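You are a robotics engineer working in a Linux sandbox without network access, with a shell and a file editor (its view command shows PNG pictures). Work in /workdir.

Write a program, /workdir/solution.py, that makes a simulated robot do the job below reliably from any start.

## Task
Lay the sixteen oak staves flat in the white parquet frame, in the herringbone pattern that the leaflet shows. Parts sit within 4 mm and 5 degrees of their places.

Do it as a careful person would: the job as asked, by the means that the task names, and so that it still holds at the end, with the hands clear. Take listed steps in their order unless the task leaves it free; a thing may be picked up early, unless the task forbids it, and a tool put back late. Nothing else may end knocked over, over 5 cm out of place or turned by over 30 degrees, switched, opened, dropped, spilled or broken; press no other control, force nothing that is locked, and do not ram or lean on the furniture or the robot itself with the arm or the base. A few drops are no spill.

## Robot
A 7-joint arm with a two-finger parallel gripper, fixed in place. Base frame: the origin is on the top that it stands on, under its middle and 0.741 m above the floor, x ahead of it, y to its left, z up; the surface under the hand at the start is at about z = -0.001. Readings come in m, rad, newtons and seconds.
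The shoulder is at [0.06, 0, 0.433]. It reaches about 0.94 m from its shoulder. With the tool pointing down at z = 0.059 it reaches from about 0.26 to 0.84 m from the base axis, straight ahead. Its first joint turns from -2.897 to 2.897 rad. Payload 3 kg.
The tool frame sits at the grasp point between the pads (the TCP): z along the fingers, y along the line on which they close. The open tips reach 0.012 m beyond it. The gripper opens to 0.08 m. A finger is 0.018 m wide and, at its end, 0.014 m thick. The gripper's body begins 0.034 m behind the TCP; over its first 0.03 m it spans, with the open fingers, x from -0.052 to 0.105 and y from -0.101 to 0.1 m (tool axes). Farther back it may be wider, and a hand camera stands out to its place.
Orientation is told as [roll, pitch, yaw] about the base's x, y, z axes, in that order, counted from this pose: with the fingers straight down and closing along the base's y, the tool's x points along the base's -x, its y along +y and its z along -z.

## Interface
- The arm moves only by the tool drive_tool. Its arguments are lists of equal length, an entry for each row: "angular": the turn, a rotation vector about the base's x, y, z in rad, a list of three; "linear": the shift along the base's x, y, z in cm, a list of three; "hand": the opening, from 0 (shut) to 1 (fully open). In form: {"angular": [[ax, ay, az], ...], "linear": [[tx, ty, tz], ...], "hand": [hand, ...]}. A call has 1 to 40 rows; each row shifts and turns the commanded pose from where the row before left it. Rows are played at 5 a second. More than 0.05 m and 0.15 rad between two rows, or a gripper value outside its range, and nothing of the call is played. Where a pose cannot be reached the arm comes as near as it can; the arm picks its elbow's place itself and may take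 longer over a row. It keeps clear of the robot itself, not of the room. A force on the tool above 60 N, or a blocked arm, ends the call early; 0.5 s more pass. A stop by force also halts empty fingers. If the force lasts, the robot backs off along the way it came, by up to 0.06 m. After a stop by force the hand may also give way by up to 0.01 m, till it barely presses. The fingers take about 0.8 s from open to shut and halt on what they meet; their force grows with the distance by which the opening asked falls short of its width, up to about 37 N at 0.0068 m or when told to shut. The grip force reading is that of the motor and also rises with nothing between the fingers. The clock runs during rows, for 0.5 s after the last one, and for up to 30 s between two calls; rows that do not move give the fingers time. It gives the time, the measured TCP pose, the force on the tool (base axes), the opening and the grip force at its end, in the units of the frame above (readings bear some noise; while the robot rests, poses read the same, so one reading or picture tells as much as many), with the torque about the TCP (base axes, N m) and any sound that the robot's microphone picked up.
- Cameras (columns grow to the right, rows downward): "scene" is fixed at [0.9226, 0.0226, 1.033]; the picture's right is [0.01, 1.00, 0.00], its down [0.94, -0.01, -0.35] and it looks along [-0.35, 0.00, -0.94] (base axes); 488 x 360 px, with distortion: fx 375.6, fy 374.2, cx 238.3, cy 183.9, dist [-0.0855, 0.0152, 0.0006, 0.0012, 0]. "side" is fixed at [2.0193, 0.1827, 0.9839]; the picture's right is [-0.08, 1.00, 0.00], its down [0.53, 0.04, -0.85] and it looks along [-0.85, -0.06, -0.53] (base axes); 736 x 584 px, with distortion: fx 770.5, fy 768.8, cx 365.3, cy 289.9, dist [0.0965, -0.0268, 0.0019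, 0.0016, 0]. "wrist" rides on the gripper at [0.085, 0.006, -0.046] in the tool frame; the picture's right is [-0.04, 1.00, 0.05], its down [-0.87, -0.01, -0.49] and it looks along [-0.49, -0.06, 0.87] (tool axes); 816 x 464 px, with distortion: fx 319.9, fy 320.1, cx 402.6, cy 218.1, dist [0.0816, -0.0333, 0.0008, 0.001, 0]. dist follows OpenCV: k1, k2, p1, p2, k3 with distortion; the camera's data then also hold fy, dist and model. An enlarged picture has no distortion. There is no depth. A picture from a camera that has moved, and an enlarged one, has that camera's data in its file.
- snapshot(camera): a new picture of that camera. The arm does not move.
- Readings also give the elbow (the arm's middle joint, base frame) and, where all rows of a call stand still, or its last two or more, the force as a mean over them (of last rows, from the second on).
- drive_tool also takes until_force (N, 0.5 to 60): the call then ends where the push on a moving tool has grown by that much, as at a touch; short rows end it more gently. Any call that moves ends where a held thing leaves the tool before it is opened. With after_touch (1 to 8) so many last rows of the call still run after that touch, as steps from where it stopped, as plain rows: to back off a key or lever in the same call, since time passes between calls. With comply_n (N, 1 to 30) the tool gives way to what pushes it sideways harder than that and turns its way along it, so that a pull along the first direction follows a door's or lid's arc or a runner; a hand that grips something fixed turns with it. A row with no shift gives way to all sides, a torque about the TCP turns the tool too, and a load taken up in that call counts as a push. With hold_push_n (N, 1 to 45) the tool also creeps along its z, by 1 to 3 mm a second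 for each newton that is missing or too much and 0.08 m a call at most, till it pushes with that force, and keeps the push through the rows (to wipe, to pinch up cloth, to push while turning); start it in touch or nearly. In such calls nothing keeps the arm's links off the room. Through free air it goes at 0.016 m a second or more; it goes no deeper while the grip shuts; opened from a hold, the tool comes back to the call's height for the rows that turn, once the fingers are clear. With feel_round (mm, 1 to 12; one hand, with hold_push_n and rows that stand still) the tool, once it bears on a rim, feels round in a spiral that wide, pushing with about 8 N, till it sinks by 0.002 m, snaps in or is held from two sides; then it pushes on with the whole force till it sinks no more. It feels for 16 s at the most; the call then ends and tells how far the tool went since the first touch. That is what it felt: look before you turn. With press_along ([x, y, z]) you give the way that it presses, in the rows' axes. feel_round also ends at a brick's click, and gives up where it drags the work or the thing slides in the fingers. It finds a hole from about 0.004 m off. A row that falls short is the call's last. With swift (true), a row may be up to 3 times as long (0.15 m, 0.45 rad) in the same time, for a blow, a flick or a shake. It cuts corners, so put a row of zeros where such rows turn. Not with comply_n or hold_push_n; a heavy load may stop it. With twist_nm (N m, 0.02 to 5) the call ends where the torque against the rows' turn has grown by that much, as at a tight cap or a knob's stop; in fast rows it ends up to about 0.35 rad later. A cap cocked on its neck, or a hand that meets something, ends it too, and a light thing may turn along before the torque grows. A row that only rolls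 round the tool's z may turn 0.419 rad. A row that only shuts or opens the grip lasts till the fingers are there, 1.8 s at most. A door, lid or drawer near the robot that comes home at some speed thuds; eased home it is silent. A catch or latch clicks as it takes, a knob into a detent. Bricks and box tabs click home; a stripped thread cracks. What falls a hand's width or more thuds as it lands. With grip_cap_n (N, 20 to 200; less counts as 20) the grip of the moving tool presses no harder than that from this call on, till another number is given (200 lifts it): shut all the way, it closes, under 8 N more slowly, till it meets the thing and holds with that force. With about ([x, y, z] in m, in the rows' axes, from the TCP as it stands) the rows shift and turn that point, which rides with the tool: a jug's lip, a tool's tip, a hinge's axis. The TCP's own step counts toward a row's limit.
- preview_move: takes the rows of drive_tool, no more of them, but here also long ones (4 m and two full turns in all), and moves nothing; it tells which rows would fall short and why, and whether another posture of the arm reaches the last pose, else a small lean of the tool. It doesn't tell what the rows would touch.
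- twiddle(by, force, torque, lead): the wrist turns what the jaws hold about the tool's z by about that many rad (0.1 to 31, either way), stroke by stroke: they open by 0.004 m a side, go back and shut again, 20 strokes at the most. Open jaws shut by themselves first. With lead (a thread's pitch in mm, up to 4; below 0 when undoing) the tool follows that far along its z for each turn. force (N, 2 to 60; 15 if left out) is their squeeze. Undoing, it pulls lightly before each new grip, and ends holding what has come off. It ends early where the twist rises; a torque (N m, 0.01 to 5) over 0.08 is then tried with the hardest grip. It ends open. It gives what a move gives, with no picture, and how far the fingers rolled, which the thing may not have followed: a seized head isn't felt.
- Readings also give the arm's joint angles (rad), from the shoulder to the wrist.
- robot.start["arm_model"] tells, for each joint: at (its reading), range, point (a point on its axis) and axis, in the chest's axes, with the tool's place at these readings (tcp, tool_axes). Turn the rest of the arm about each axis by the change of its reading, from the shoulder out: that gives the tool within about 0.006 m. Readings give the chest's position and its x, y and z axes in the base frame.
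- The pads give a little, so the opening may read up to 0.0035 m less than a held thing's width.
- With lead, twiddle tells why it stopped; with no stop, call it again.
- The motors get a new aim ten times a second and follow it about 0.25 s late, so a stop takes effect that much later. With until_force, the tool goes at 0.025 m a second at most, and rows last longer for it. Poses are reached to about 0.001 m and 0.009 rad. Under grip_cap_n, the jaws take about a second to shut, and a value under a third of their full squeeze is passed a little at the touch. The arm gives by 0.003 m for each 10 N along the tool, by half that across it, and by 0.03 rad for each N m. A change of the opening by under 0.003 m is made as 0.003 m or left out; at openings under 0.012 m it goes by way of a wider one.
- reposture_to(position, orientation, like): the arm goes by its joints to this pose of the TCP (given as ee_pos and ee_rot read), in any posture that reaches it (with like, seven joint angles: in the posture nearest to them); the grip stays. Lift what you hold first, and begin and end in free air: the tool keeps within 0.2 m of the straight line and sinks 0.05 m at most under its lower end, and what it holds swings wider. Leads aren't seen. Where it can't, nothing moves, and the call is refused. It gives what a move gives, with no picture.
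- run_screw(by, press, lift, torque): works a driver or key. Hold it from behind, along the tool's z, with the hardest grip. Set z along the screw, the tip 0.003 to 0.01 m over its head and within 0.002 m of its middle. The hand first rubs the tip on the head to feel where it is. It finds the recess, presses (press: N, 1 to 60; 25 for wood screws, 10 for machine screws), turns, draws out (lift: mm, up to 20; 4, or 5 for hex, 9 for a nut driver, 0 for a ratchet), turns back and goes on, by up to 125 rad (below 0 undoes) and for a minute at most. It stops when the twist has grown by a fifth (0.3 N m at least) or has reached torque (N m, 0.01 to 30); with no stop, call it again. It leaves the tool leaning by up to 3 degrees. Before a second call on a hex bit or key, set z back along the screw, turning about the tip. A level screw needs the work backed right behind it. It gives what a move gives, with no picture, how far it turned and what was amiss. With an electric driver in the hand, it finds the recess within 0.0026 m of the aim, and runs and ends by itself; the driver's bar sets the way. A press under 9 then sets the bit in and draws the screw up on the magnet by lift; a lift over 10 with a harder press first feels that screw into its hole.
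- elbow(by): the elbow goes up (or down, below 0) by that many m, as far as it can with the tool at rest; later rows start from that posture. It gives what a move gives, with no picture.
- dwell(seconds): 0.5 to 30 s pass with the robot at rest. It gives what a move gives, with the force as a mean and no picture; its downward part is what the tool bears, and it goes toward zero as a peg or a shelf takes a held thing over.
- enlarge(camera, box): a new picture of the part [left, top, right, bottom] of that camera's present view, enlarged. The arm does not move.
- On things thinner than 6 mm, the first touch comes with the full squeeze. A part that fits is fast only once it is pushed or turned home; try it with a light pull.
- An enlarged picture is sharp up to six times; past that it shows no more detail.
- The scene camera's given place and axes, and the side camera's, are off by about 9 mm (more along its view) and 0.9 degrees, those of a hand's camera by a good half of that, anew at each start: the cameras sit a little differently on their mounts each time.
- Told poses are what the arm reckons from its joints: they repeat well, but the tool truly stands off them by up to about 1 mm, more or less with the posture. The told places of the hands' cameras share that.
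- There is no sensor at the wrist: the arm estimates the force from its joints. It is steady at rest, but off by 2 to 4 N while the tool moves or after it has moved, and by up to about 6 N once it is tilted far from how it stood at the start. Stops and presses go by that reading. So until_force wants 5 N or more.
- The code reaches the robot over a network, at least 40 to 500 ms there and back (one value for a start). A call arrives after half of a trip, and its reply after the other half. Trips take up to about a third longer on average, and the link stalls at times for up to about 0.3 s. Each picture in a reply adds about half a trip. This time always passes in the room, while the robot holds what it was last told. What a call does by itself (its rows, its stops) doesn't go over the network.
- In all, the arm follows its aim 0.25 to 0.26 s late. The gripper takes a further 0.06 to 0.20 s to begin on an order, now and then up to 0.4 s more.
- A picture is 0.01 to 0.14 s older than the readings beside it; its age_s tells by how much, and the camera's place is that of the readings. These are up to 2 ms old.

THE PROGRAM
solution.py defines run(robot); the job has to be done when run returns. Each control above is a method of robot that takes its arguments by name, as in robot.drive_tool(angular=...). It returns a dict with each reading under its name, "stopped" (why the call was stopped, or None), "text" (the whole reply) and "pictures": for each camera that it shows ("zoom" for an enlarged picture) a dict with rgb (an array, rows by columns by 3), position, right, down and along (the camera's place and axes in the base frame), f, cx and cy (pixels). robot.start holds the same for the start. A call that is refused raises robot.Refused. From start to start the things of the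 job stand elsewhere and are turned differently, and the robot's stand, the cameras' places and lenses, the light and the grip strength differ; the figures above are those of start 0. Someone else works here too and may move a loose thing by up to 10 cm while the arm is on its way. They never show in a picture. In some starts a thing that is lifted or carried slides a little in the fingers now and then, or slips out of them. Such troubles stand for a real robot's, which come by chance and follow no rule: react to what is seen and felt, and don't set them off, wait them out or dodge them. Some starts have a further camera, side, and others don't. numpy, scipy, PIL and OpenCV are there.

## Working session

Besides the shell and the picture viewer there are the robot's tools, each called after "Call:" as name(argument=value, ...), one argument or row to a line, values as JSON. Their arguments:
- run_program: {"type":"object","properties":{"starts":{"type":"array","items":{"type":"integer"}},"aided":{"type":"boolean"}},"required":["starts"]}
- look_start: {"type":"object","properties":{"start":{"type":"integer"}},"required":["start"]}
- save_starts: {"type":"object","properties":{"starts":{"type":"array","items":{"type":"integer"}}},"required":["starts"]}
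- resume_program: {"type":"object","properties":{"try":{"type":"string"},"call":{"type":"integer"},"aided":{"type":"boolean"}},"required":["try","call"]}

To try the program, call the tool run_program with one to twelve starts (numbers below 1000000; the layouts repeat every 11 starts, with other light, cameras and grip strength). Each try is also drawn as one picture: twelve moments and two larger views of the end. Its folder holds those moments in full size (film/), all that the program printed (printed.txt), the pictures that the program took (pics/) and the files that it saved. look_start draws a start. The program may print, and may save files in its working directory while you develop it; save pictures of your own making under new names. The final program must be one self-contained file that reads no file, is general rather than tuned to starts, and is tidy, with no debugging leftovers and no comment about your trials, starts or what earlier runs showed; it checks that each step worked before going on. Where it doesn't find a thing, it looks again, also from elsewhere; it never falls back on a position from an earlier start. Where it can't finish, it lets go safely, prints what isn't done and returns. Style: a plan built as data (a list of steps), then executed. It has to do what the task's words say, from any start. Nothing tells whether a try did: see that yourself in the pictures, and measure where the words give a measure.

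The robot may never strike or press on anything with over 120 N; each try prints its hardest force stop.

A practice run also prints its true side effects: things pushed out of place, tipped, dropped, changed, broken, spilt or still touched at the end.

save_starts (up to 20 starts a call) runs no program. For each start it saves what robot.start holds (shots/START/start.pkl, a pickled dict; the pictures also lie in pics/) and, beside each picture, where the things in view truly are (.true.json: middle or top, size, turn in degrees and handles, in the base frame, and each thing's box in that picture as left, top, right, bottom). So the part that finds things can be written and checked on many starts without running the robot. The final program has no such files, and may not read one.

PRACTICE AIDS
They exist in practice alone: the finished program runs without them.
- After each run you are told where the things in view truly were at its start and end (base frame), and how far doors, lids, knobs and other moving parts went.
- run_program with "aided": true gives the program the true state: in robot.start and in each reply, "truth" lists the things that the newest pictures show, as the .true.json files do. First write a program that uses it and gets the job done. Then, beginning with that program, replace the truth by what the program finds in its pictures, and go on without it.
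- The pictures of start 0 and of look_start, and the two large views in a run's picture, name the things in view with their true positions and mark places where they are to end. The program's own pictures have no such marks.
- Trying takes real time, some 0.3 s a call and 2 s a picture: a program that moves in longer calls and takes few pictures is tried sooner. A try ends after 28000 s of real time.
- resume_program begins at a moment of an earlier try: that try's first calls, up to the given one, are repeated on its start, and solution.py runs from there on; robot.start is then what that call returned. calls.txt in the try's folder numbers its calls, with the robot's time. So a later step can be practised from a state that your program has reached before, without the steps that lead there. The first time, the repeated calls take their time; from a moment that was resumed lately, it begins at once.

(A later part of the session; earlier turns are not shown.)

View /workdir/view/m.png

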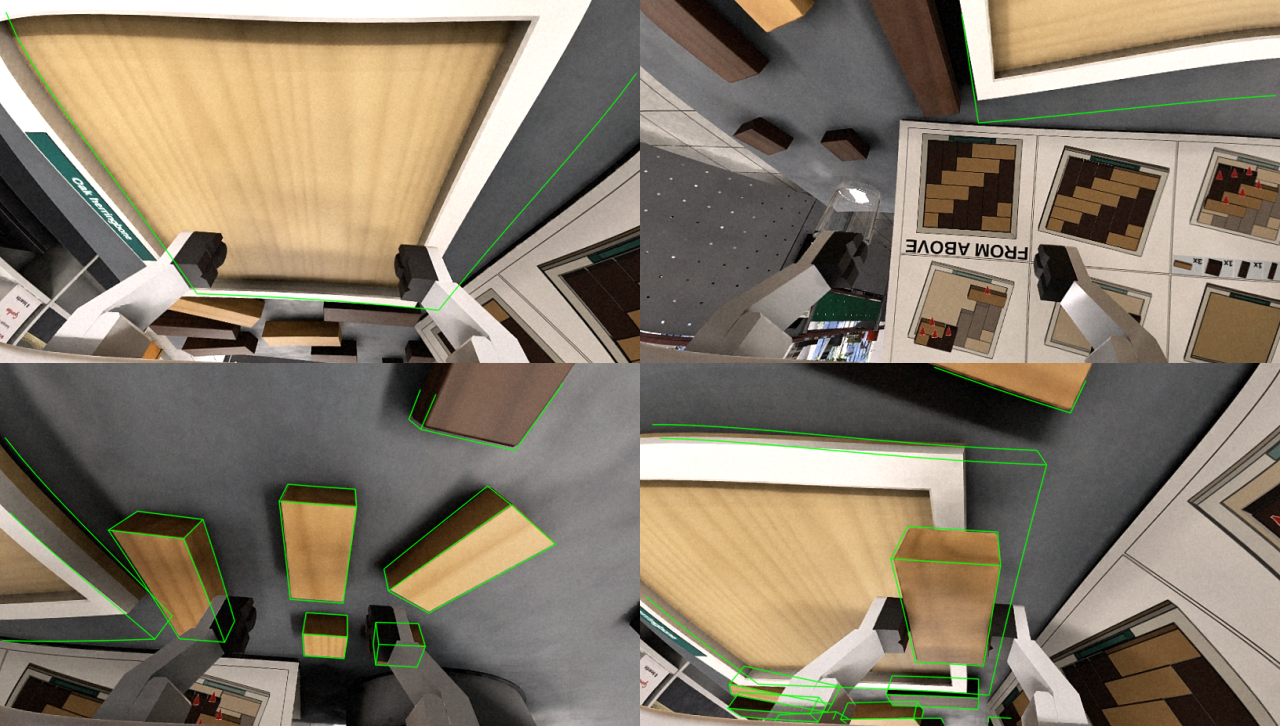

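```bash
cd /workdir && wc -l src/*.py && cat src/h_job.py
```

```text
   223 src/a_geometry.py
   289 src/b_vision.py
   138 src/c_leaflet.py
   225 src/d_staves.py
   296 src/e_arm.py
   366 src/f_bench.py
   163 src/g_eyes.py
   542 src/h_job.py
  2242 total
# ---------------------------------------------------------------- the job

ATTEMPTS = 8
TOLERANCE = 0.0034
SQUEEZE = 0.008
STROKE_ROWS = 18
# How a stave may have slid in the fingers, ever more: along itself, out of them, and turning on the pads.
SLIDES = ((0.0007, 0.0001, 0.005), (0.005, 0.003, 0.01), (0.005, 0.003, 0.08), (0.01, 0.004, 0.2))
NEARBY = (FLAT / 4, FLAT, FLAT * 2)


class Job:
    """The actions that the plan's steps name. Each raises Setback where it did not work."""

    def __init__(self, robot):
        self.robot, self.arm, self.bench = robot, Arm(robot), Bench()
        self.eyes = Eyes(robot, self.arm, self.bench)
        self.held = None
        self.awkward = []
        self.slipped = []
        self.unchecked = set()
        self.frame_doubted = False
        JOBS.append(self) #D

    def travel(self, pose):
        self.arm.travel(pose, self.bench.obstacles(), self.held)

    # -- getting to know the bench

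    def survey(self):
        """Finds frame and leaflet, feels the height of the frame's floor and calibrates the hand camera."""
        arm, bench, eyes = self.arm, self.bench, self.eyes
        bench.frame = bench.sheet = None
        arm.open_to(FULL_GAP)
        spotted = sorted((spot_frame(View(picture)) for picture in self.robot.start["pictures"].values()),
                         key=lambda item: -item[0])
        bench.frame, overview = eyes.find_frame([frame.centre for merit, frame in spotted if merit > FRAME_MERIT])
        others = [overview, *filter(None, (eyes.look_from(*view) for view in SURVEY_VIEWS))]
        front = eyes.look_from(*LEAFLET_VIEW)
        if front is None:
            raise Setback("the leaflet cannot be looked at")
        eyes.survey = [front, *others]
        eyes.calibrate()
        for yaw, (x, y) in ((np.pi / 2, (0.0, -0.03)), (0, (-0.03, 0.0))):
            self.travel(Pose(bench.spot(x, y, 0.08), tool_axes(bench.frame.yaw + yaw)))
            eyes.survey.append(eyes.snap())
        arm.open_to(0)
        arm.rise(-0.04)
        touched = arm.touch(arm.pose.shifted(-0.03 * UP))
        floor = arm.pose.position[2] - TIP
        arm.rise(0.06)
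        if not touched:
            raise Setback("the frame's floor was not felt")
        eyes.calibrate(floor)
        sheet, agreement = find_leaflet(bench.frame, front, others)
        log('leaflet', bench.frame.local(sheet.centre), agreement) #D
        if agreement < 0.45:
            raise Setback("the leaflet is not to be seen")
        bench.sheet, bench.palette = sheet, Palette.beside(bench.frame, others)

    def read_leaflet(self):
        """Reads the pattern off the drawing; where that fails, the next try finds the leaflet anew."""
        if self.bench.sheet is None:
            self.survey()
        bench, drawing = self.bench, drawing_box(self.bench.sheet)
        self.arm.open_to(FULL_GAP)
        for aside, lean, distance in itertools.product((0, -0.4, 0.4), (0.35, 0.1), (0.24, 0.32)):
            view = self.eyes.look(drawing.centre, bench.sheet.yaw + np.pi / 2 + aside, lean, distance)
            places = view and (read_pattern(bench.sheet, view)
                               or read_pattern(bench.sheet, self.eyes.zoom(view, drawing.grown(0.015))))
            if places:
                bench.places = laying_order(places)
                log('pattern', hash(tuple(places)) % 1000) #D
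                return
        self.withdraw()
        bench.sheet = None
        raise Setback("the leaflet's drawing cannot be read")

    def find_all_staves(self):
        """Finds the staves in the survey's pictures, then in new ones from other places while any are missing."""
        bench, eyes = self.bench, self.eyes
        if eyes.survey:
            eyes.stock(bench.spot(-0.05, 0.05), (0.6, 0.36), eyes.survey)
            eyes.survey = []
        for x, y in SEARCH_SPOTS:
            if bench.missing():
                if bench.outline is None:
                    bench.clutter = [box for box in bench.clutter if norm(box.centre - bench.spot(x, y)) > 0.18]
                with contextlib.suppress(Setback):
                    self.look_again(bench.spot(x, y), 0.34)
        if bench.missing():
            raise Setback(f"not found: {', '.join(bench.missing())}")
        if bench.outline is None:
            self.awkward = [stave.centre for stave in bench.loose
                            if not any(grips(self.arm, stave, bench.obstacles(but=stave)))]
        bench.stake_out()

    def look_again(self, point, distance=0.26):
        """Brings the frame and the staves round the point up to date."""
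        self.arm.open_to(FULL_GAP)
        views = self.eyes.look_round(point, distance, count=3)
        if not self.eyes.track_frame(views):
            self.eyes.refind_frame()
            self.unchecked |= set(self.bench.laid)
        self.eyes.find_stray(point, views)
        self.eyes.stock(point, (0.22, 0.22), views)

    def sight(self, stave, views):
        """The loose stave as the views show it; if they do not, it counts as missing."""
        bench = self.bench
        spreads = (FREE / 4, FREE) if bench.astray(stave) else NEARBY
        seen = self.eyes.recognise(stave, views, spreads, bench.covers(but=stave))
        bench.loose.remove(stave)
        if seen is None:
            raise Setback(f"the {stave.kind} is not where it was", stave.centre)
        if seen.cells == 1 and not seen.on_edge:
            seen = with_grain(seen, views[0])
        bench.loose.append(seen)
        return seen

    # -- taking a stave

    def best_grip(self, staves, place, close_by=False):
        """The best grip on one of the staves; those beside awkward ones go first, to make room."""
        arm, bench, rated = self.arm, self.bench, []
        yaw = arm.pose.angles[0] if close_by or place is None else bench.frame.yaw + bench.ideal(place).yaw
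        for stave in staves:
            apart = min([0.2, *(norm(point - stave.centre) for point in self.awkward)])
            for grip in grips(arm, stave, bench.obstacles(but=stave), margin=0.0007 if close_by else 0.002):
                way = placing(arm, bench, place, stave.relative(*grip.pose)) if place else (False, 0)
                if way:
                    rated.append((grip.cost + 50 * way[1] + 0.1 * abs(grip.pose.angles[0] - yaw) + 4 * apart, grip))
        return min(rated, key=lambda item: item[0], default=(0, None))[1]

    def pick(self, grip, place):
        """Looks at the stave from just above, grips it and lifts it."""
        arm, bench = self.arm, self.bench
        for _ in range(3):
            arm.open_to(max(grip.opening, PITCH))
            self.travel(grip.pose.shifted(HOVER * UP))
            stave = self.sight(grip.stave, [self.eyes.snap()])
            grip = self.best_grip([stave], place, close_by=True)
            if grip is None:
                raise Setback(f"there is no room to grip the {stave.kind}")
            if norm(turn_between(arm.pose.axes, grip.pose.axes)) < 0.3:
                break
        arm.open_to(grip.opening)
        self.travel(grip.pose.shifted(0.02 * stave.axes[:, 2]))
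        if not arm.edge_to(grip.pose):
            arm.rise(HOVER)
            raise Setback("a finger met something beside the stave", stave.centre)
        arm.open_to(2 * stave.half[1] - SQUEEZE)
        log(' grip', stave.kind, stave.centre, grip.cost, (arm.gap - 2 * stave.half[1]) * 1000, (arm.pose.position - grip.pose.position) * 1000) #D
        if abs(arm.gap - 2 * stave.half[1] + 0.001) > 0.003:
            arm.open_to(grip.opening)
            arm.rise(HOVER)
            bench.loose.remove(stave)
            raise Setback(f"the fingers did not close on the {stave.kind}", stave.centre)
        bench.loose.remove(stave)
        self.held = stave.relative(at_height(grip.pose.position, arm.pose.position[2]), grip.pose.axes)
        arm.rise(max(0.02, bench.frame.top + 0.022 - stave.bottom))
        self.check_grip()

    def has_lost_hold(self):
        return self.arm.gap < 2 * self.held.half[1] - 0.0045

    def check_grip(self):
        if self.has_lost_hold():
            raise Setback(f"the {self.held.kind} slipped out of the fingers")

    def drag(self, drag):
        """Skims in over the stave's way, takes the stave along it and comes off again."""
        arm = self.arm
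        arm.open_to(drag.opening)
        self.travel(drag.end.shifted(drag.skim))
        got_over = arm.edge_to(drag.start.shifted(drag.skim))
        if got_over and drag.opening:
            self.tow(drag)
        elif got_over:
            self.stroke(drag)
        log(' drag', drag.stave.kind, drag.stave.centre, drag.moved.centre - drag.stave.centre, drag.start.angles, drag.opening) #D
        arm.move(drag.end.shifted(drag.skim))
        if not got_over:
            raise Setback("the hand did not get over the stave", drag.stave.centre)

    def tow(self, drag):
        """Pinches the stave and takes it along just clear of the table."""
        arm = self.arm
        if arm.edge_to(drag.start):
            arm.open_to(2 * drag.stave.half[1] - SQUEEZE)
            log('  tow', arm.gap) #D
            arm.rise(0.002)
            arm.edge_to(drag.end.shifted(0.002 * UP))
            arm.open_to(drag.opening)
        arm.rise(drag.start.position[2] + drag.skim[2] - arm.pose.position[2])

    def stroke(self, drag):
        """Draws the stave along slowly under a light press, feeling for its top anew after each short stroke."""
        arm, stave = self.arm, drag.stave
        way = [drag.start, *straight(drag.start, drag.end, 0.002, 0.03)]
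        for first in range(0, len(way) - 1, STROKE_ROWS):
            part = way[first:first + STROKE_ROWS + 1]
            touched = arm.touch(part[0].shifted((stave.centre[2] - stave.top + 0.002) * UP))
            sunk = arm.pose.position[2] - part[0].position[2]
            pressed = [pose.shifted((sunk - 0.0007 * stave.cells) * UP) for pose in (part[0], *part, part[-1])]
            drawn = touched and not arm.drive(pressed, until_force=18)
            log('  stroke', touched, sunk * 1000, arm.reading['ft_force'], (arm.reading['stopped'] or '')[:18]) #D
            arm.rise(drag.skim[2] - sunk)
            if not drawn:
                return

    def make_room(self, staves):
        """Drags one of the staves, or a neighbour, to where it can be gripped, or takes a neighbour away."""
        arm, bench, eyes = self.arm, self.bench, self.eyes
        staves = sorted(staves, key=lambda stave: -min(box.distance(stave.centre) for box in (*STAND, bench.sheet)))
        drag = first_of(freeing_drag(arm, bench, stave, self.slipped) for stave in staves)
        if drag:
            arm.open_to(FULL_GAP)
            seen = self.sight(drag.stave, eyes.look_round(drag.stave.centre, 0.24, count=1))
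            if norm(seen.centre - drag.stave.centre) < 0.004:
                self.drag(drag)
                self.follow_drag(drag, seen)
            return
        for neighbour in sorted(bench.loose, key=lambda other: other.distance(staves[0].centre)):
            grip = neighbour.distance(staves[0].centre) < 0.19 and self.best_grip([neighbour], None)
            if grip:
                self.pick(grip, None)
                self.put_aside(keep_off=staves[0].centre)
                return
        raise Setback(f"no {staves[0].kind} can be reached", staves[0].centre)

    def follow_drag(self, drag, stave):
        """Finds the dragged stave again, and notes a slant of the fingertips with which it stayed behind."""
        bench, way = self.bench, drag.moved.centre - stave.centre
        bench.loose.remove(stave)
        if not bench.astray(stave):
            views = self.eyes.look_round(drag.moved.centre, 0.26, count=1)
            self.eyes.stock(drag.moved.centre, (0.16, 0.16), views)
        if bench.missing():
            self.look_again(stave.centre + 0.3 * way)
        slant = abs(drag.start.angles[1:])
        if norm(slant) > 0.3 and any(norm(other.centre - stave.centre) < min(0.015, 0.4 * norm(way))
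                                     for other in bench.loose):
            log(' SLIPPED', slant) #D
            self.slipped = [*self.slipped[-3:], slant]

    def take(self, place):
        for _ in range(7):
            self.find_all_staves()
            staves = [stave for stave in self.bench.loose if stave.kind == place.kind]
            grip = self.best_grip([stave for stave in staves if not stave.on_edge], place)
            if grip:
                self.pick(grip, place)
                return
            if any(map(self.bench.astray, staves)):
                break
            self.make_room(staves)
        raise Setback(f"no {place.kind} came free")

    # -- putting it down

    def let_go(self):
        """Opens the fingers a little; gives the stave as it was held."""
        stave, self.held = self.held.carried(*self.arm.pose), None
        self.arm.open_to(self.arm.gap + 0.008)
        return stave

    def put_aside(self, keep_off=None):
        """Sets the held stave down on the table; one that is on edge is then laid over with a finger."""
        arm, bench = self.arm, self.bench
        parked = parking(arm, bench, self.held.carried(*arm.pose), self.held, keep_off)
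        if parked is None:
            raise Setback("there is no free spot on the table")
        log(' park', parked.centre, parked.on_edge) #D
        pose = pose_for(self.held, parked)
        self.travel(pose.shifted(0.035 * UP))
        self.check_grip()
        arm.touch(pose.shifted(-0.004 * UP))
        self.let_go()
        if parked.on_edge:
            arm.open_to(FULL_GAP)
            arm.touch(arm.pose.shifted(0.055 * parked.axes[:, 1]), 10)
            arm.rise(0.03)
            self.look_again(parked.world([0, 0.03, 0]))
        else:
            arm.rise(0.03)
            bench.loose.append(parked)

    def clear_strays(self):
        """Lays flat on the table what has fallen on the frame, on other staves or on its edge."""
        bench = self.bench
        for _ in range(6):
            self.find_all_staves()
            stray = max(filter(bench.astray, bench.loose), key=lambda stave: stave.top, default=None)
            if stray is None:
                return
            self.unchecked |= bench.laid_near(stray, 0.015)
            place, grip = bench.place_of(stray), self.best_grip([stray], None)
            if place:
                bench.loose.remove(stray)
                self.note_laid(place, stray)
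            elif grip:
                self.pick(grip, None)
                self.put_aside()
            else:
                self.make_room([stray])
        raise Setback("a fallen stave cannot be cleared away")

    def note_laid(self, place, stave):
        ideal = self.bench.ideal(place)
        self.bench.laid[place] = replace(ideal, centre=at_height(self.bench.in_frame(stave).centre, ideal.centre[2]))
        self.unchecked.add(place)

    def aims(self, place):
        """The tool's poses for lowering the held stave into the frame and for having it home."""
        way = placing(self.arm, self.bench, place, self.held)
        if way is None:
            raise Setback("there is no room for the hand over the place")
        turned, short = way
        return [pose_for(self.held, target.nudged(HALF_TURN) if turned else target)
                .shifted(-short * self.bench.frame.axes[:, 1]) for target in self.bench.slot(place)]

    def measure_held(self):
        """Finds the held stave and the frame in one picture."""
        self.check_grip()
        view, pose = self.eyes.snap(), self.arm.pose
        spreads = [(np.array([[along, 0.0004, out], [0.005, turning, 0.005]]) @ abs(self.held.axes)).ravel()
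                   for along, out, turning in SLIDES]
        seen = self.eyes.recognise(self.held.carried(*pose), [view], spreads, ())
        if seen is None:
            raise Setback(f"the {self.held.kind} does not sit in the fingers as expected")
        self.held = seen.relative(*pose)
        self.check_frame(view, [seen])

    def check_frame(self, view, covers=()):
        """A close view shows little of the frame: its doubt calls for a wider look, once for each stave."""
        if not self.eyes.track_frame([view], covers) and not self.frame_doubted:
            self.frame_doubted = True
            raise Setback("the frame does not seem to be where it was", self.bench.frame.centre)

    def insert(self, place):
        """Lowers the held stave into its slot, slides it home and lets go."""
        arm, bench = self.arm, self.bench
        above = (THICK * bench.scale + 0.004) * UP
        self.travel(self.aims(place)[0].shifted(above + 0.008 * UP))
        fumble(self) #D
        for nudge in ((0, 0), (1, -1), (-1, 1), (1, 1), (-1, -1)):
            self.measure_held()
            entry, home = self.aims(place)
            entry = entry.shifted(bench.frame.axes[:, :2] @ nudge * 0.001)
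            arm.move(entry.shifted(above))
            arm.touch(entry.shifted(-0.002 * UP))
            self.check_grip()
            # Between laid staves the fingertips stop on these, with the stave as high as they overlap it.
            height = arm.pose.position[2] - entry.position[2]
            lapped = self.held.carried(*entry).top - min(box.carried(*entry).bottom for box in finger_boxes(arm.gap))
            log(' insert', bench.leeway(place).ravel() * 1000, 'h', height * 1000, lapped * 1000, 'err', (arm.pose.position - entry.position) @ bench.frame.axes[:, :2] * 1000, np.degrees(turn_between(entry.axes, arm.pose.axes)), arm.reading['ft_force']) #D
            if height < lapped + 0.002:
                break
            arm.move(entry.shifted(above + 0.008 * UP))
        else:
            self.unchecked |= bench.laid_near(bench.slot(place)[1], 0.01)
            raise Setback(f"the {place.kind} does not go into its slot", entry.position)
        arm.move(entry.shifted((height + 0.001) * UP))
        arm.move(home.shifted((height + 0.001) * UP), 0.0015)
        log(' home', (arm.pose.position - home.position) @ bench.frame.axes[:, :2] * 1000, arm.reading['ft_force'] @ bench.frame.axes) #D
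        self.note_laid(place, self.let_go())
        self.frame_doubted = False
        arm.rise(0.03)

    # -- checking what is laid

    def inspect(self, place):
        """Looks at the laid stave from just above and feels whether it lies on the frame's floor."""
        arm, bench, eyes = self.arm, self.bench, self.eyes
        stave = bench.on_frame(bench.laid[place])
        arm.open_to(max(arm.opening, PITCH))
        if stave.grown([0, 0, 0.06]).distance(arm.pose.position) > 0:
            self.travel(self.over(stave))
        view = eyes.snap()
        self.check_frame(view)
        stave, covers = bench.on_frame(bench.laid[place]), bench.covers(but=place)
        seen = eyes.recognise(stave, [view], NEARBY, covers)
        flat = abs(self.feel_top(seen or stave)) < 0.002
        if flat and seen is None:
            arm.open_to(FULL_GAP)
            seen = eyes.recognise(stave, eyes.look_round(stave.centre, 0.2), NEARBY, covers)
        if not flat or seen is None:
            del bench.laid[place]
            self.unchecked.discard(place)
            raise Setback(f"the {place.kind} does not lie flat in its place", stave.centre)
        bench.laid[place] = bench.in_frame(seen)
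        log(' laid', (bench.laid[place].centre - bench.ideal(place).centre)[:2] * 1000, np.degrees(wrap(bench.laid[place].yaw, np.pi / 2))) #D

    def feel_top(self, stave):
        """How much higher than expected the stave's top is, after a firmer press where it stands proud."""
        arm = self.arm
        arm.open_to(0)
        self.travel(self.over(stave))
        top = Pose(at_height(arm.pose.position, stave.top + TIP), arm.pose.axes)
        for force in (TOUCH_FORCE, 15):
            arm.touch(top.shifted(-0.004 * UP), force)
            proud = arm.pose.position[2] - top.position[2]
            if proud < 0.002:
                break
        arm.rise(0.03)
        log(' proud', proud * 1000) #D
        return proud

    def over(self, stave):
        """An upright pose above a laid stave, with as little turning of the hand as may be."""
        arm, bench = self.arm, self.bench
        for back, swing in itertools.product((0, 0.012), sorted(np.radians(np.arange(-180, 180, 15)), key=abs)):
            pose = Pose(at_height(stave.centre, stave.top + TIP + 0.025) - back * bench.frame.axes[:, 1],
                        tool_axes(arm.pose.angles[0] + swing))
            if all(arm.fits(pose.shifted(-down * UP), arm.gap, [*bench.leaflet_parts(), *STAND]) for down in (0, 0.03)):
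                return pose
        raise Setback(f"the hand cannot get over the laid {stave.kind}")

    def settle(self, place):
        """Inspects a laid stave, and draws it home where it lies short of that."""
        arm, bench = self.arm, self.bench
        for tucks_left in (3, 2, 1, 0):
            self.inspect(place)
            stave, home = bench.on_frame(bench.laid[place]), bench.slot(place)[1]
            if home.offset(stave) < 0.0025 or (tucks_left < 2 and bench.ideal(place).offset(bench.laid[place]) < 0.0025):
                self.unchecked.discard(place)
                return
            obstacles = [*bench.leaflet_parts(), *STAND]
            drag = tucks_left and pressing_drag(arm, stave, home, obstacles, presses(arm, stave, obstacles))
            if not drag:
                raise Setback(f"the {place.kind} does not come home")
            self.drag(drag)
            bench.laid[place] = bench.in_frame(home)
            arm.rise(0.02)

    def lay(self, place):
        """Lays the place's stave, once all that come before it are known to lie right."""
        bench = self.bench
        self.clear_strays()
        for due in bench.places[:bench.places.index(place) + 1]:
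            if due not in bench.laid:
                self.take(due)
                self.insert(due)
            if due in self.unchecked:
                self.settle(due)

    def review(self):
        """Looks over the whole floor; a stave that is not plainly in its place is inspected again."""
        bench, eyes = self.bench, self.eyes
        self.lay(bench.places[-1])
        views = self.withdraw(count=2)
        if not eyes.track_frame(views):
            raise Setback("the frame is not where it was", bench.frame.centre)
        for place in bench.places:
            ideal, covers = bench.on_frame(bench.ideal(place)), bench.covers(but=place)
            seen = eyes.recognise(bench.on_frame(bench.laid[place]), views, NEARBY[:1], covers)
            if seen is None or norm(seen.centre - ideal.centre) > TOLERANCE \
                    or bench.palette.belies(seen, face_colours(seen, views, covers)):
                log('DOUBT', place.name, seen and norm(seen.centre - ideal.centre)) #D
                self.unchecked.add(place)
        self.lay(bench.places[-1])

    def withdraw(self, count=1):
        """Takes the open hand well above the frame; gives what it sees from there."""
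        self.arm.open_to(FULL_GAP)
        return self.eyes.look_round(self.bench.frame.centre, 0.28, count)

    # -- when something went wrong

    def recover(self, setback):
        """Frees the hand and looks again where things are in doubt."""
        if self.held is not None and self.has_lost_hold():
            self.held, setback.point = None, self.held.carried(*self.arm.pose).centre
            self.arm.rise(0.03)
        elif self.held is not None:
            self.put_aside()
        if setback.point is not None:
            self.look_again(at_height(setback.point, self.bench.frame.top))

    def give_up(self):
        """Sets down what is held, where it is if there is no better spot, and takes the hand away."""
        for action in (self.put_aside, self.set_down):
            with contextlib.suppress(Setback):
                if self.held is not None and not self.has_lost_hold():
                    action()
        self.held = None
        with contextlib.suppress(Setback):
            if self.bench.sheet is not None:
                self.withdraw()

    def set_down(self):
        self.arm.touch(Pose(at_height(self.arm.pose.position, self.bench.frame.bottom + TIP), self.arm.pose.axes))
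        self.let_go()
        self.arm.rise(0.03)


@dataclass
class Step:
    name: str
    action: object
    arguments: tuple = ()


PREPARATION = [Step("survey the bench", Job.survey),
               Step("read the leaflet", Job.read_leaflet),
               Step("find the staves", Job.find_all_staves)]


def build_plan(places):
    return [*(Step(f"lay the {place.name}", Job.lay, (place,)) for place in places),
            Step("check the finished floor", Job.review),
            Step("take the hand away", Job.withdraw)]


def execute(job, steps):
    """Carries the steps out in their order; gives those that are left undone."""
    for index, step in enumerate(steps):
        setback = None
        log('STEP', step.name, job.arm.reading['time'], round(time.process_time())) #D
        for _ in range(ATTEMPTS):
            try:
                if setback:
                    job.recover(setback)
                step.action(job, *step.arguments)
                break
            except Setback as trouble:
                setback = trouble
                print(f"While trying to {step.name}: {setback}.")
                log('SETBACK', trouble, job.arm.reading['time'], len(SNAPS), job.arm.reading['stopped']) #D
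        else:
            return steps[index:]
    return []


def run(robot):
    job = Job(robot)
    undone = execute(job, PREPARATION) or execute(job, build_plan(job.bench.places))
    if undone:
        job.give_up()
        print(f"Not done: {'; '.join(step.name for step in undone)}.")
    print(f"{len(set(job.bench.laid) - job.unchecked)} of {STAVES} staves are laid and checked.")
```

```bash
cd /workdir && cat src/e_arm.py && cat dev/build.py dev/suffix.py dev/resume.py
```

```text
# ---------------------------------------------------------------- the arm

SHOULDER = np.array([0.06, 0.0, 0.433])
STAND = [Box.between([-0.2, -0.132, 0.058], [0.15, 0.22, 0.102]),
         Box.between([-0.19, 0.13, 0.1], [-0.11, 0.21, 1.2])]
FOOT_RADIUS = 0.128
COLUMN_RADIUS = 0.1
HAND_BODY = np.vstack([Box.between(low, high).skin(0.014) for low, high in (
    ([-0.02, -0.101, -0.07], [0.02, 0.101, -0.034]),
    ([-0.031, -0.101, -0.108], [0.031, 0.101, -0.07]),
    ([-0.052, -0.017, -0.076], [-0.028, 0.017, -0.04]),
    ([0.03, -0.008, -0.095], [0.08, 0.008, -0.07]),
    ([0.072, -0.018, -0.085], [0.112, 0.018, -0.043]))])
TWIST = np.array([0, 0, 1, 0, 0.15, 0, 0])
LEAST_ELBOW_BEND = 0.82
MOST_FOREARM_TWIST = 1.8
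TOUCH_FORCE = 6


@dataclass(eq=False)
class Pose:
    position: np.ndarray
    axes: np.ndarray

    def __iter__(self):
        return iter((self.position, self.axes))

    @property
    def azimuth(self):
        return heading(self.position - 0.2 * self.axes[:, 2] - SHOULDER)

    @property
    def angles(self):
        """Yaw, as the wrist can hold it at this place, lean and roll."""
        roll, pitch, yaw = Rotation.from_matrix(self.axes @ DOWNWARD).as_euler("xyz")
        middle = self.azimuth + np.pi / 4
        return np.array([middle + wrap(yaw - middle), -pitch, roll])

    def shifted(self, by):
        return Pose(self.position + by, self.axes)


def pose_for(held, target):
    """The tool's pose that brings a box, given in the tool frame, to the target."""
    axes = target.axes @ held.axes.T
    return Pose(target.centre - axes @ held.centre, axes)


def straight(start, end, step=0.03, swing=0.12):
    """Evenly spaced poses after the start, up to the end."""
    first, last = start.angles, end.angles
    rows = int(max(norm(end.position - start.position) / step, norm(last - first) / swing)) + 1
    return [Pose(start.position + part * (end.position - start.position), tool_axes(*(first + part * (last - first))))
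            for part in np.arange(1, rows + 1) / rows]


@functools.lru_cache(maxsize=None)
def finger_skin(gap_mm):
    return np.vstack([box.skin(spacing)
                      for box, spacing in zip(finger_boxes(gap_mm / 1000), (0.005, 0.005, 0.011, 0.011))])


def room_round(points, obstacles):
    middle = points.mean(axis=0)
    span = norm(points - middle).max() + 0.03
    near = [box for box in obstacles if (abs(box.local(middle)) - box.half).max() < span]
    return min([0.03, *(box.distance(points).min() for box in near)])


def finger_room(pose, gap, obstacles):
    return room_round(pose.position + finger_skin(round(gap * 1000)) @ pose.axes.T, obstacles)


def hand_room(pose, gap, obstacles, held=None):
    """The least distance of the hand, and of what it holds, from the obstacles."""
    body = pose.position + HAND_BODY @ pose.axes.T
    column = np.where(body[:, 2] > 0.1, norm((body - SHOULDER)[:, :2]) - COLUMN_RADIUS, norm(body[:, :2]) - FOOT_RADIUS)
    room = min(finger_room(pose, gap, obstacles), room_round(body, obstacles) - 0.003, column.min())
    return room if held is None else min(room, room_round(held.carried(*pose).skin(0.025), obstacles))


class Chain:
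    """The arm's joints, from the model that the robot tells."""

    def __init__(self, start):
        model, chest = start["arm_model"], np.array(start["chest position"])
        self.home = np.array(model["at"])
        self.points = np.array(model["point"]) + chest
        self.directions = np.array(model["axis"]) / norm(np.array(model["axis"]))[:, None]
        self.tool = Pose(np.array(model["tcp"]) + chest, np.array(model["tool_axes"]).T)
        self.low, self.high = (np.array(model["range"]) + [0.04, -0.04]).T
        self.low[3] = LEAST_ELBOW_BEND

    def bend(self, joints):
        """The tool's pose, and the joints' places and directions."""
        origin, axes, points, directions = np.zeros(3), np.eye(3), [], []
        for point, direction, angle in zip(self.points, self.directions, joints - self.home):
            points.append(origin + axes @ point)
            directions.append(axes @ direction)
            axes = axes @ turn(direction * angle)
            origin = points[-1] - axes @ point
        return Pose(origin + axes @ self.tool.position, axes @ self.tool.axes), np.array(points), np.array(directions)

    def follow(self, joints, pose, straightening=0):
        """The joints after the least motion to the pose, or None where it is out of reach.

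        For the first rounds of `straightening`, the spare freedom untwists upper arm and forearm.
        """
        for round_ in range(16 + straightening):
            tool, points, directions = self.bend(joints)
            miss = np.append(pose.position - tool.position, turn_between(tool.axes, pose.axes))
            if norm(miss) < 0.0008 and round_ >= straightening:
                return joints if (joints > self.low).all() and (joints < self.high).all() else None
            slopes = np.hstack([np.cross(directions, tool.position - points), directions]).T
            step = slopes.T @ np.linalg.solve(slopes @ slopes.T + 1e-5 * np.eye(6), miss)
            if round_ < straightening:
                spare = np.linalg.svd(slopes)[2][-1]
                step -= spare * np.clip((TWIST * spare) @ (joints + step) / ((TWIST * spare) @ spare), -0.3, 0.3)
            joints = joints + step / max(1, abs(step).max() / 0.5)
        return None

    def posture(self, pose):
        """The joints for the pose with the elbow up, or None where it is out of reach."""
        if norm(pose.position - 0.21 * pose.axes[:, 2] - SHOULDER) > 0.795:
            return None
        out = np.clip((norm((pose.position - SHOULDER)[:2]) - 0.25) / 0.5, 0, 1)
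        seed = [pose.azimuth, 0.3 + 0.7 * out, 0, 2.7 - 1.3 * out, 0, 0.5, pose.azimuth - pose.angles[0]]
        joints = self.follow(np.array(seed), pose, straightening=5)
        return joints if joints is not None and abs(joints[4]) < MOST_FOREARM_TWIST else None

    def link_room(self, joints, obstacles):
        """The least distance of forearm and wrist from the obstacles."""
        tool, points, directions = self.bend(joints)
        balls = [(points[3] + part * (points[5] - points[3]), 0.075) for part in np.linspace(0, 1, 8)]
        balls += [(points[5] + side * 0.075 * directions[5] - back * directions[4], 0.055)
                  for side in (-1, 1) for back in (0, 0.08)]
        balls += [(tool.position - back * tool.axes[:, 2], 0.05) for back in (0.13, 0.17, 0.21, 0.25)]
        balls += [(tool.position + tool.axes @ [-0.048, side * 0.048, -0.132], 0.026) for side in (-1, 1)]
        centres, radii = (np.array(part) for part in zip(*balls))
        return min([(box.distance(centres) - radii).min() for box in obstacles if box.top > 0.11], default=1.0)


class Arm:
    """Moves the tool and keeps the latest readings."""

    def __init__(self, robot):
        self.robot = robot
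        self.chain = Chain(robot.start)
        self.reading = robot.start
        self.opening = min(self.gap, FULL_GAP)

    @property
    def pose(self):
        axes = Rotation.from_euler("xyz", self.reading["ee_rot"]).as_matrix() @ DOWNWARD
        return Pose(np.array(self.reading["ee_pos"]), axes)

    @property
    def gap(self):
        return self.reading["finger_gap"]

    @property
    def joints(self):
        return np.array(self.reading["joint angles"])

    def drive(self, poses, **options):
        """Goes through the poses, a row each; tells why it was stopped, if it was."""
        for first in range(0, len(poses), 40):
            way = [self.pose, *poses[first:first + 40]]
            try:
                self.reading = self.robot.drive_tool(
                    angular=[turn_between(a.axes, b.axes).tolist() for a, b in zip(way, way[1:])],
                    linear=[(100 * (b.position - a.position)).tolist() for a, b in zip(way, way[1:])],
                    hand=[float(self.opening / FULL_GAP)] * (len(way) - 1), **options)
            except self.robot.Refused as refusal:
                raise Setback(f"a move was refused ({refusal})") from refusal
            if self.reading["stopped"] and 'as much as was asked' not in self.reading["stopped"]: log('STOP', self.reading["stopped"], self.pose.position, self.joints, self.reading['ft_force']) #D
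            if not self.reading["stopped"] and not self.is_at(way[-1]): log('FELL', way[-1].position, self.pose.position, self.joints, self.reading['text'].split('elbow:')[-1].replace('\n', ' ')[25:]) #D
            if 'sound' in self.reading["text"] or 'thud' in self.reading['text']: log('SOUND', self.reading['text'][-150:].replace('\n', ' ')) #D
            if self.reading["stopped"]:
                break
        return self.reading["stopped"]

    def move(self, pose, step=0.02, **options):
        return self.drive(straight(self.pose, pose, step), **options)

    def is_at(self, pose):
        return norm(self.pose.position - pose.position) < 0.004 and norm(turn_between(self.pose.axes, pose.axes)) < 0.05

    def touch(self, pose, force=TOUCH_FORCE, step=0.0015):
        """Goes gently towards the pose; tells whether it met something."""
        stopped = self.move(pose, step, until_force=force)
        if not stopped and not self.is_at(pose):
            stopped = self.move(pose, step, until_force=force)
        return bool(stopped)

    def edge_to(self, pose):
        """Goes gently to the pose; tells whether it got there."""
        return any(not self.touch(pose, TOUCH_FORCE + more, 0.0025) and self.is_at(pose) for more in (0, 2))

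    def rise(self, by):
        return self.move(self.pose.shifted(by * UP), 0.012)

    def open_to(self, opening):
        opening = float(np.clip(opening, 0, FULL_GAP))
        if abs(opening - self.opening) > 0.0005:
            self.opening = opening
            self.drive([self.pose] * 3)

    def fits(self, pose, gap, obstacles, margin=0.001):
        """Whether the arm can hold the pose clear of the obstacles."""
        if hand_room(pose, gap, obstacles) < margin:
            return False
        joints = self.chain.posture(pose)
        return joints is not None and self.chain.link_room(joints, obstacles) > 0

    def route(self, goal, obstacles, held):
        """A free way to the goal: straight if that will do, else by ever wider detours."""
        start, chance = self.pose, np.random.default_rng(0)
        ends = [(end.position, hand_room(end, self.gap, obstacles, held)) for end in (start, goal)]
        link_margin = min(0, self.chain.link_room(self.joints, obstacles)) - 0.008
        most_twist = max(MOST_FOREARM_TWIST, abs(self.joints[4]) + 0.4)

        def joints_after(joints, poses):
            for pose in poses:
                margin = min(0.012, *(room + 0.15 * norm(pose.position - end) for end, room in ends)) - 0.003
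                if hand_room(pose, self.gap, obstacles, held) < margin:
                    return None
                joints = self.chain.follow(joints, pose)
                if joints is None or abs(joints[4]) > most_twist or self.chain.link_room(joints, obstacles) < link_margin:
                    return None
            return joints

        reached = [([start], self.joints)]
        for attempt in range(1200):
            way, joints = reached[int(len(reached) * chance.random() ** 0.5) if attempt % 3 else 0]
            if attempt:
                last, spread = way[-1], min(0.01 + 0.001 * attempt, 0.2) * chance.uniform(0.3, 1)
                parts = np.clip(chance.uniform(-0.2, 1.2, 4), 0, 1)
                position = last.position + parts[[0, 0, 1]] * (goal.position - last.position)
                position += spread * np.append(chance.normal(size=2), chance.uniform(-0.2, 1 if held is None else 0.4))
                angles = last.angles + parts[[2, 3, 3]] * (goal.angles - last.angles)
                angles += spread * chance.normal(size=3) * ([4, 2, 1] if held is None else [4, 0, 0])
                leg = straight(last, Pose(position, tool_axes(*angles)))
                way, joints = [*way, *leg, leg[-1]], joints_after(joints, leg)
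            if joints is not None:
                if joints_after(joints, straight(way[-1], goal)) is not None:
                    if attempt > 100: log('  route', attempt, len(way)) #D
                    return way[1:] + straight(way[-1], goal)
                reached.append((way, joints))
        return None

    def follow_route(self, goal, obstacles, held):
        poses = self.route(goal, obstacles, held)
        if not poses: log('noway', self.pose.position, self.pose.angles, self.joints, goal.position, goal.angles, self.gap, [hand_room(e, self.gap, obstacles, held) for e in (self.pose, goal)]) #D
        if poses and self.drive(poses):
            raise Setback("the arm was stopped on its way")
        return self.is_at(goal)

    def travel(self, goal, obstacles, held=None):
        """Goes to the goal through free air; where it finds no way, it tries again from easier postures."""
        for attempt in range(4):
            if attempt > 1:
                self.retreat(obstacles, held, 0.15 * (attempt - 1))
            far = norm(goal.position - self.pose.position) > 0.05
            if attempt or abs(self.joints[4]) > 1.2 or (far and held is None):
                self.untwist(obstacles, held)
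            if self.follow_route(goal, obstacles, held):
                return
        raise Setback("there is no free way for the arm")

    def retreat(self, obstacles, held, height):
        """Goes out to open air, where the arm is neither folded nor stretched."""
        for azimuth, reach in itertools.product(self.pose.azimuth * np.array([0.8, 0.4, 0]), (0.42, 0.34)):
            rest = Pose(at_height(SHOULDER + reach * turn_z(azimuth)[:, 0], height), tool_axes(azimuth))
            if self.fits(rest, self.gap, obstacles, margin=0.02) and self.follow_route(rest, obstacles, held):
                return

    def at_ease(self, pose):
        """Whether the arm holds the pose without being folded up or twisted."""
        joints = self.chain.posture(pose)
        return joints is not None and (abs(joints[2:5]) < [0.5, 2.93, 1.1]).all()

    def untwist(self, obstacles, held=None):
        """Undoes the sideways drift of the elbow, where there is room for the tool to sway."""
        upright = self.chain.posture(self.pose)
        if upright is None or abs(upright - self.joints).max() < 0.2:
            return
        for joints in np.linspace(self.joints, upright, 7):
            if min(hand_room(self.chain.bend(joints)[0], self.gap, obstacles, held),
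                   self.chain.link_room(joints, obstacles)) < 0.012:
                return
        with contextlib.suppress(self.robot.Refused):
            self.reading = self.robot.reposture_to(
                position=self.reading["ee_pos"], orientation=self.reading["ee_rot"], like=upright.tolist())


import glob,sys
src=''.join(open(f).read() for f in sorted(glob.glob('/workdir/src/*.py')))
if 'final' in sys.argv: src=''.join(l for l in src.splitlines(True) if not l.rstrip().endswith('#D'))
else: src+=open('/workdir/dev/suffix.py').read()
compile(src,'s','exec'); open('/workdir/solution.py','w').write(src); print(len(src.splitlines()),'lines')


import pickle, time, traceback, copy
JOBS, SNAPS, OUT = [], [], []
def _f(a):
    if isinstance(a, (np.ndarray, list)):
        a = np.array(a, float); return '[' + ' '.join(f'{x:.3f}' if abs(a).max() < .9 else f'{x:.1f}' for x in a.ravel()) + ']'
    return f'{a:.3g}' if isinstance(a, (float, np.floating)) else str(a)
def log(*a):
    line = ' '.join(map(_f, a))
    if OUT: OUT[0].write(line + '\n'); OUT[0].flush()
    else: print(line)
def dump(eyes, picture):
    SNAPS.append(dict(pic={k: v for k, v in picture.items() if k != 'rgb'}, hand=(*eyes.arm.pose, eyes.arm.gap), mount=eyes.mount, q=eyes.arm.joints,
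                      state=_plain((eyes.bench, JOBS[0].held))))
    log('  pic', len(SNAPS) - 1)
def _plain(x):
    if isinstance(x, (list, tuple)): return [_plain(i) for i in x]
    if isinstance(x, dict): return ('dict', [(_plain(k), _plain(v)) for k, v in x.items()])
    if hasattr(x, '__dataclass_fields__'): return (type(x).__name__, [(k, _plain(getattr(x, k))) for k in x.__dataclass_fields__])
    return x
FUMBLE = 0
def fumble(job):
    c = np.random.default_rng()
    if c.random() < FUMBLE:
        a = job.arm; k = c.choice([.15, .5, 1, 1])
        p = Pose(a.pose.position + k * np.append(job.bench.frame.axes[:2, :2] @ c.uniform([-.06, -.08], [.06, .03]), c.uniform(0, .02)), tool_axes(a.pose.angles[0] + k * c.uniform(-.8, .8)))
        if a.fits(p, .06, job.bench.obstacles(), .01):
            job.travel(p); o = a.opening; a.open_to(.06); a.rise(.012); a.open_to(o); log('FUMBLE', job.held.kind, p.position)
_run = run
def run(robot):
    OUT.append(open('out.txt', 'w'))
    try: _run(robot)
    except Exception: log(traceback.format_exc()); print('CRASH')
    end = robot.snapshot(camera='wrist').get('truth')
    log('END', JOBS[0].arm.reading['time'], round(time.process_time()))
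    pickle.dump(dict(snaps=SNAPS, end=end, start={k: v for k, v in robot.start.items() if k != 'pictures'}, state=_plain((JOBS[0].bench, JOBS[0].held))), open('log.pkl', 'wb'))
"""resume.py RUN PIC BODYFILE: builds a solution.py that goes on from picture PIC of RUN; prints the call number"""
import sys,glob,pickle
run,pic,body=sys.argv[1],int(sys.argv[2]),sys.argv[3]
d=f'/workdir/runs/{run}'; L=pickle.load(open(d+'/log.pkl','rb')); s=L['snaps'][pic]
calls=[l.split()[0] for l in open(d+'/calls.txt') if 'snapshot' in l or 'enlarge' in l]
src=''.join(open(f).read() for f in sorted(glob.glob('/workdir/src/*.py')))
blob=pickle.dumps(dict(state=s['state'],mount=s['mount'],start={k:L['start'][k] for k in ('arm_model','chest position')}))
src+=f'''
def unplain(x):
    if isinstance(x,list): return [unplain(i) for i in x]
    if isinstance(x,tuple):
        if x[0]=='dict': return {{unplain(k):unplain(v) for k,v in x[1]}}
        return globals()[x[0]](**{{k:unplain(v) for k,v in x[1]}})
    return x
def resumed(robot):
    B=pickle.loads({blob!r})
    for k,v in B['start'].items(): robot.start.setdefault(k,v)
    job=Job(robot); b,job.held=unplain(B['state']); b.laid={{next(p for p in b.places if p==k):v for k,v in b.laid.items()}}
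    job.bench=job.eyes.bench=b; job.eyes.mount=B['mount']
    if job.held is not None: job.arm.opening=2*job.held.half[1]-SQUEEZE
    return job
'''+open(body).read()+open('suffix.py').read()
open('/workdir/solution.py','w').write(src); print('call',calls[pic])
```

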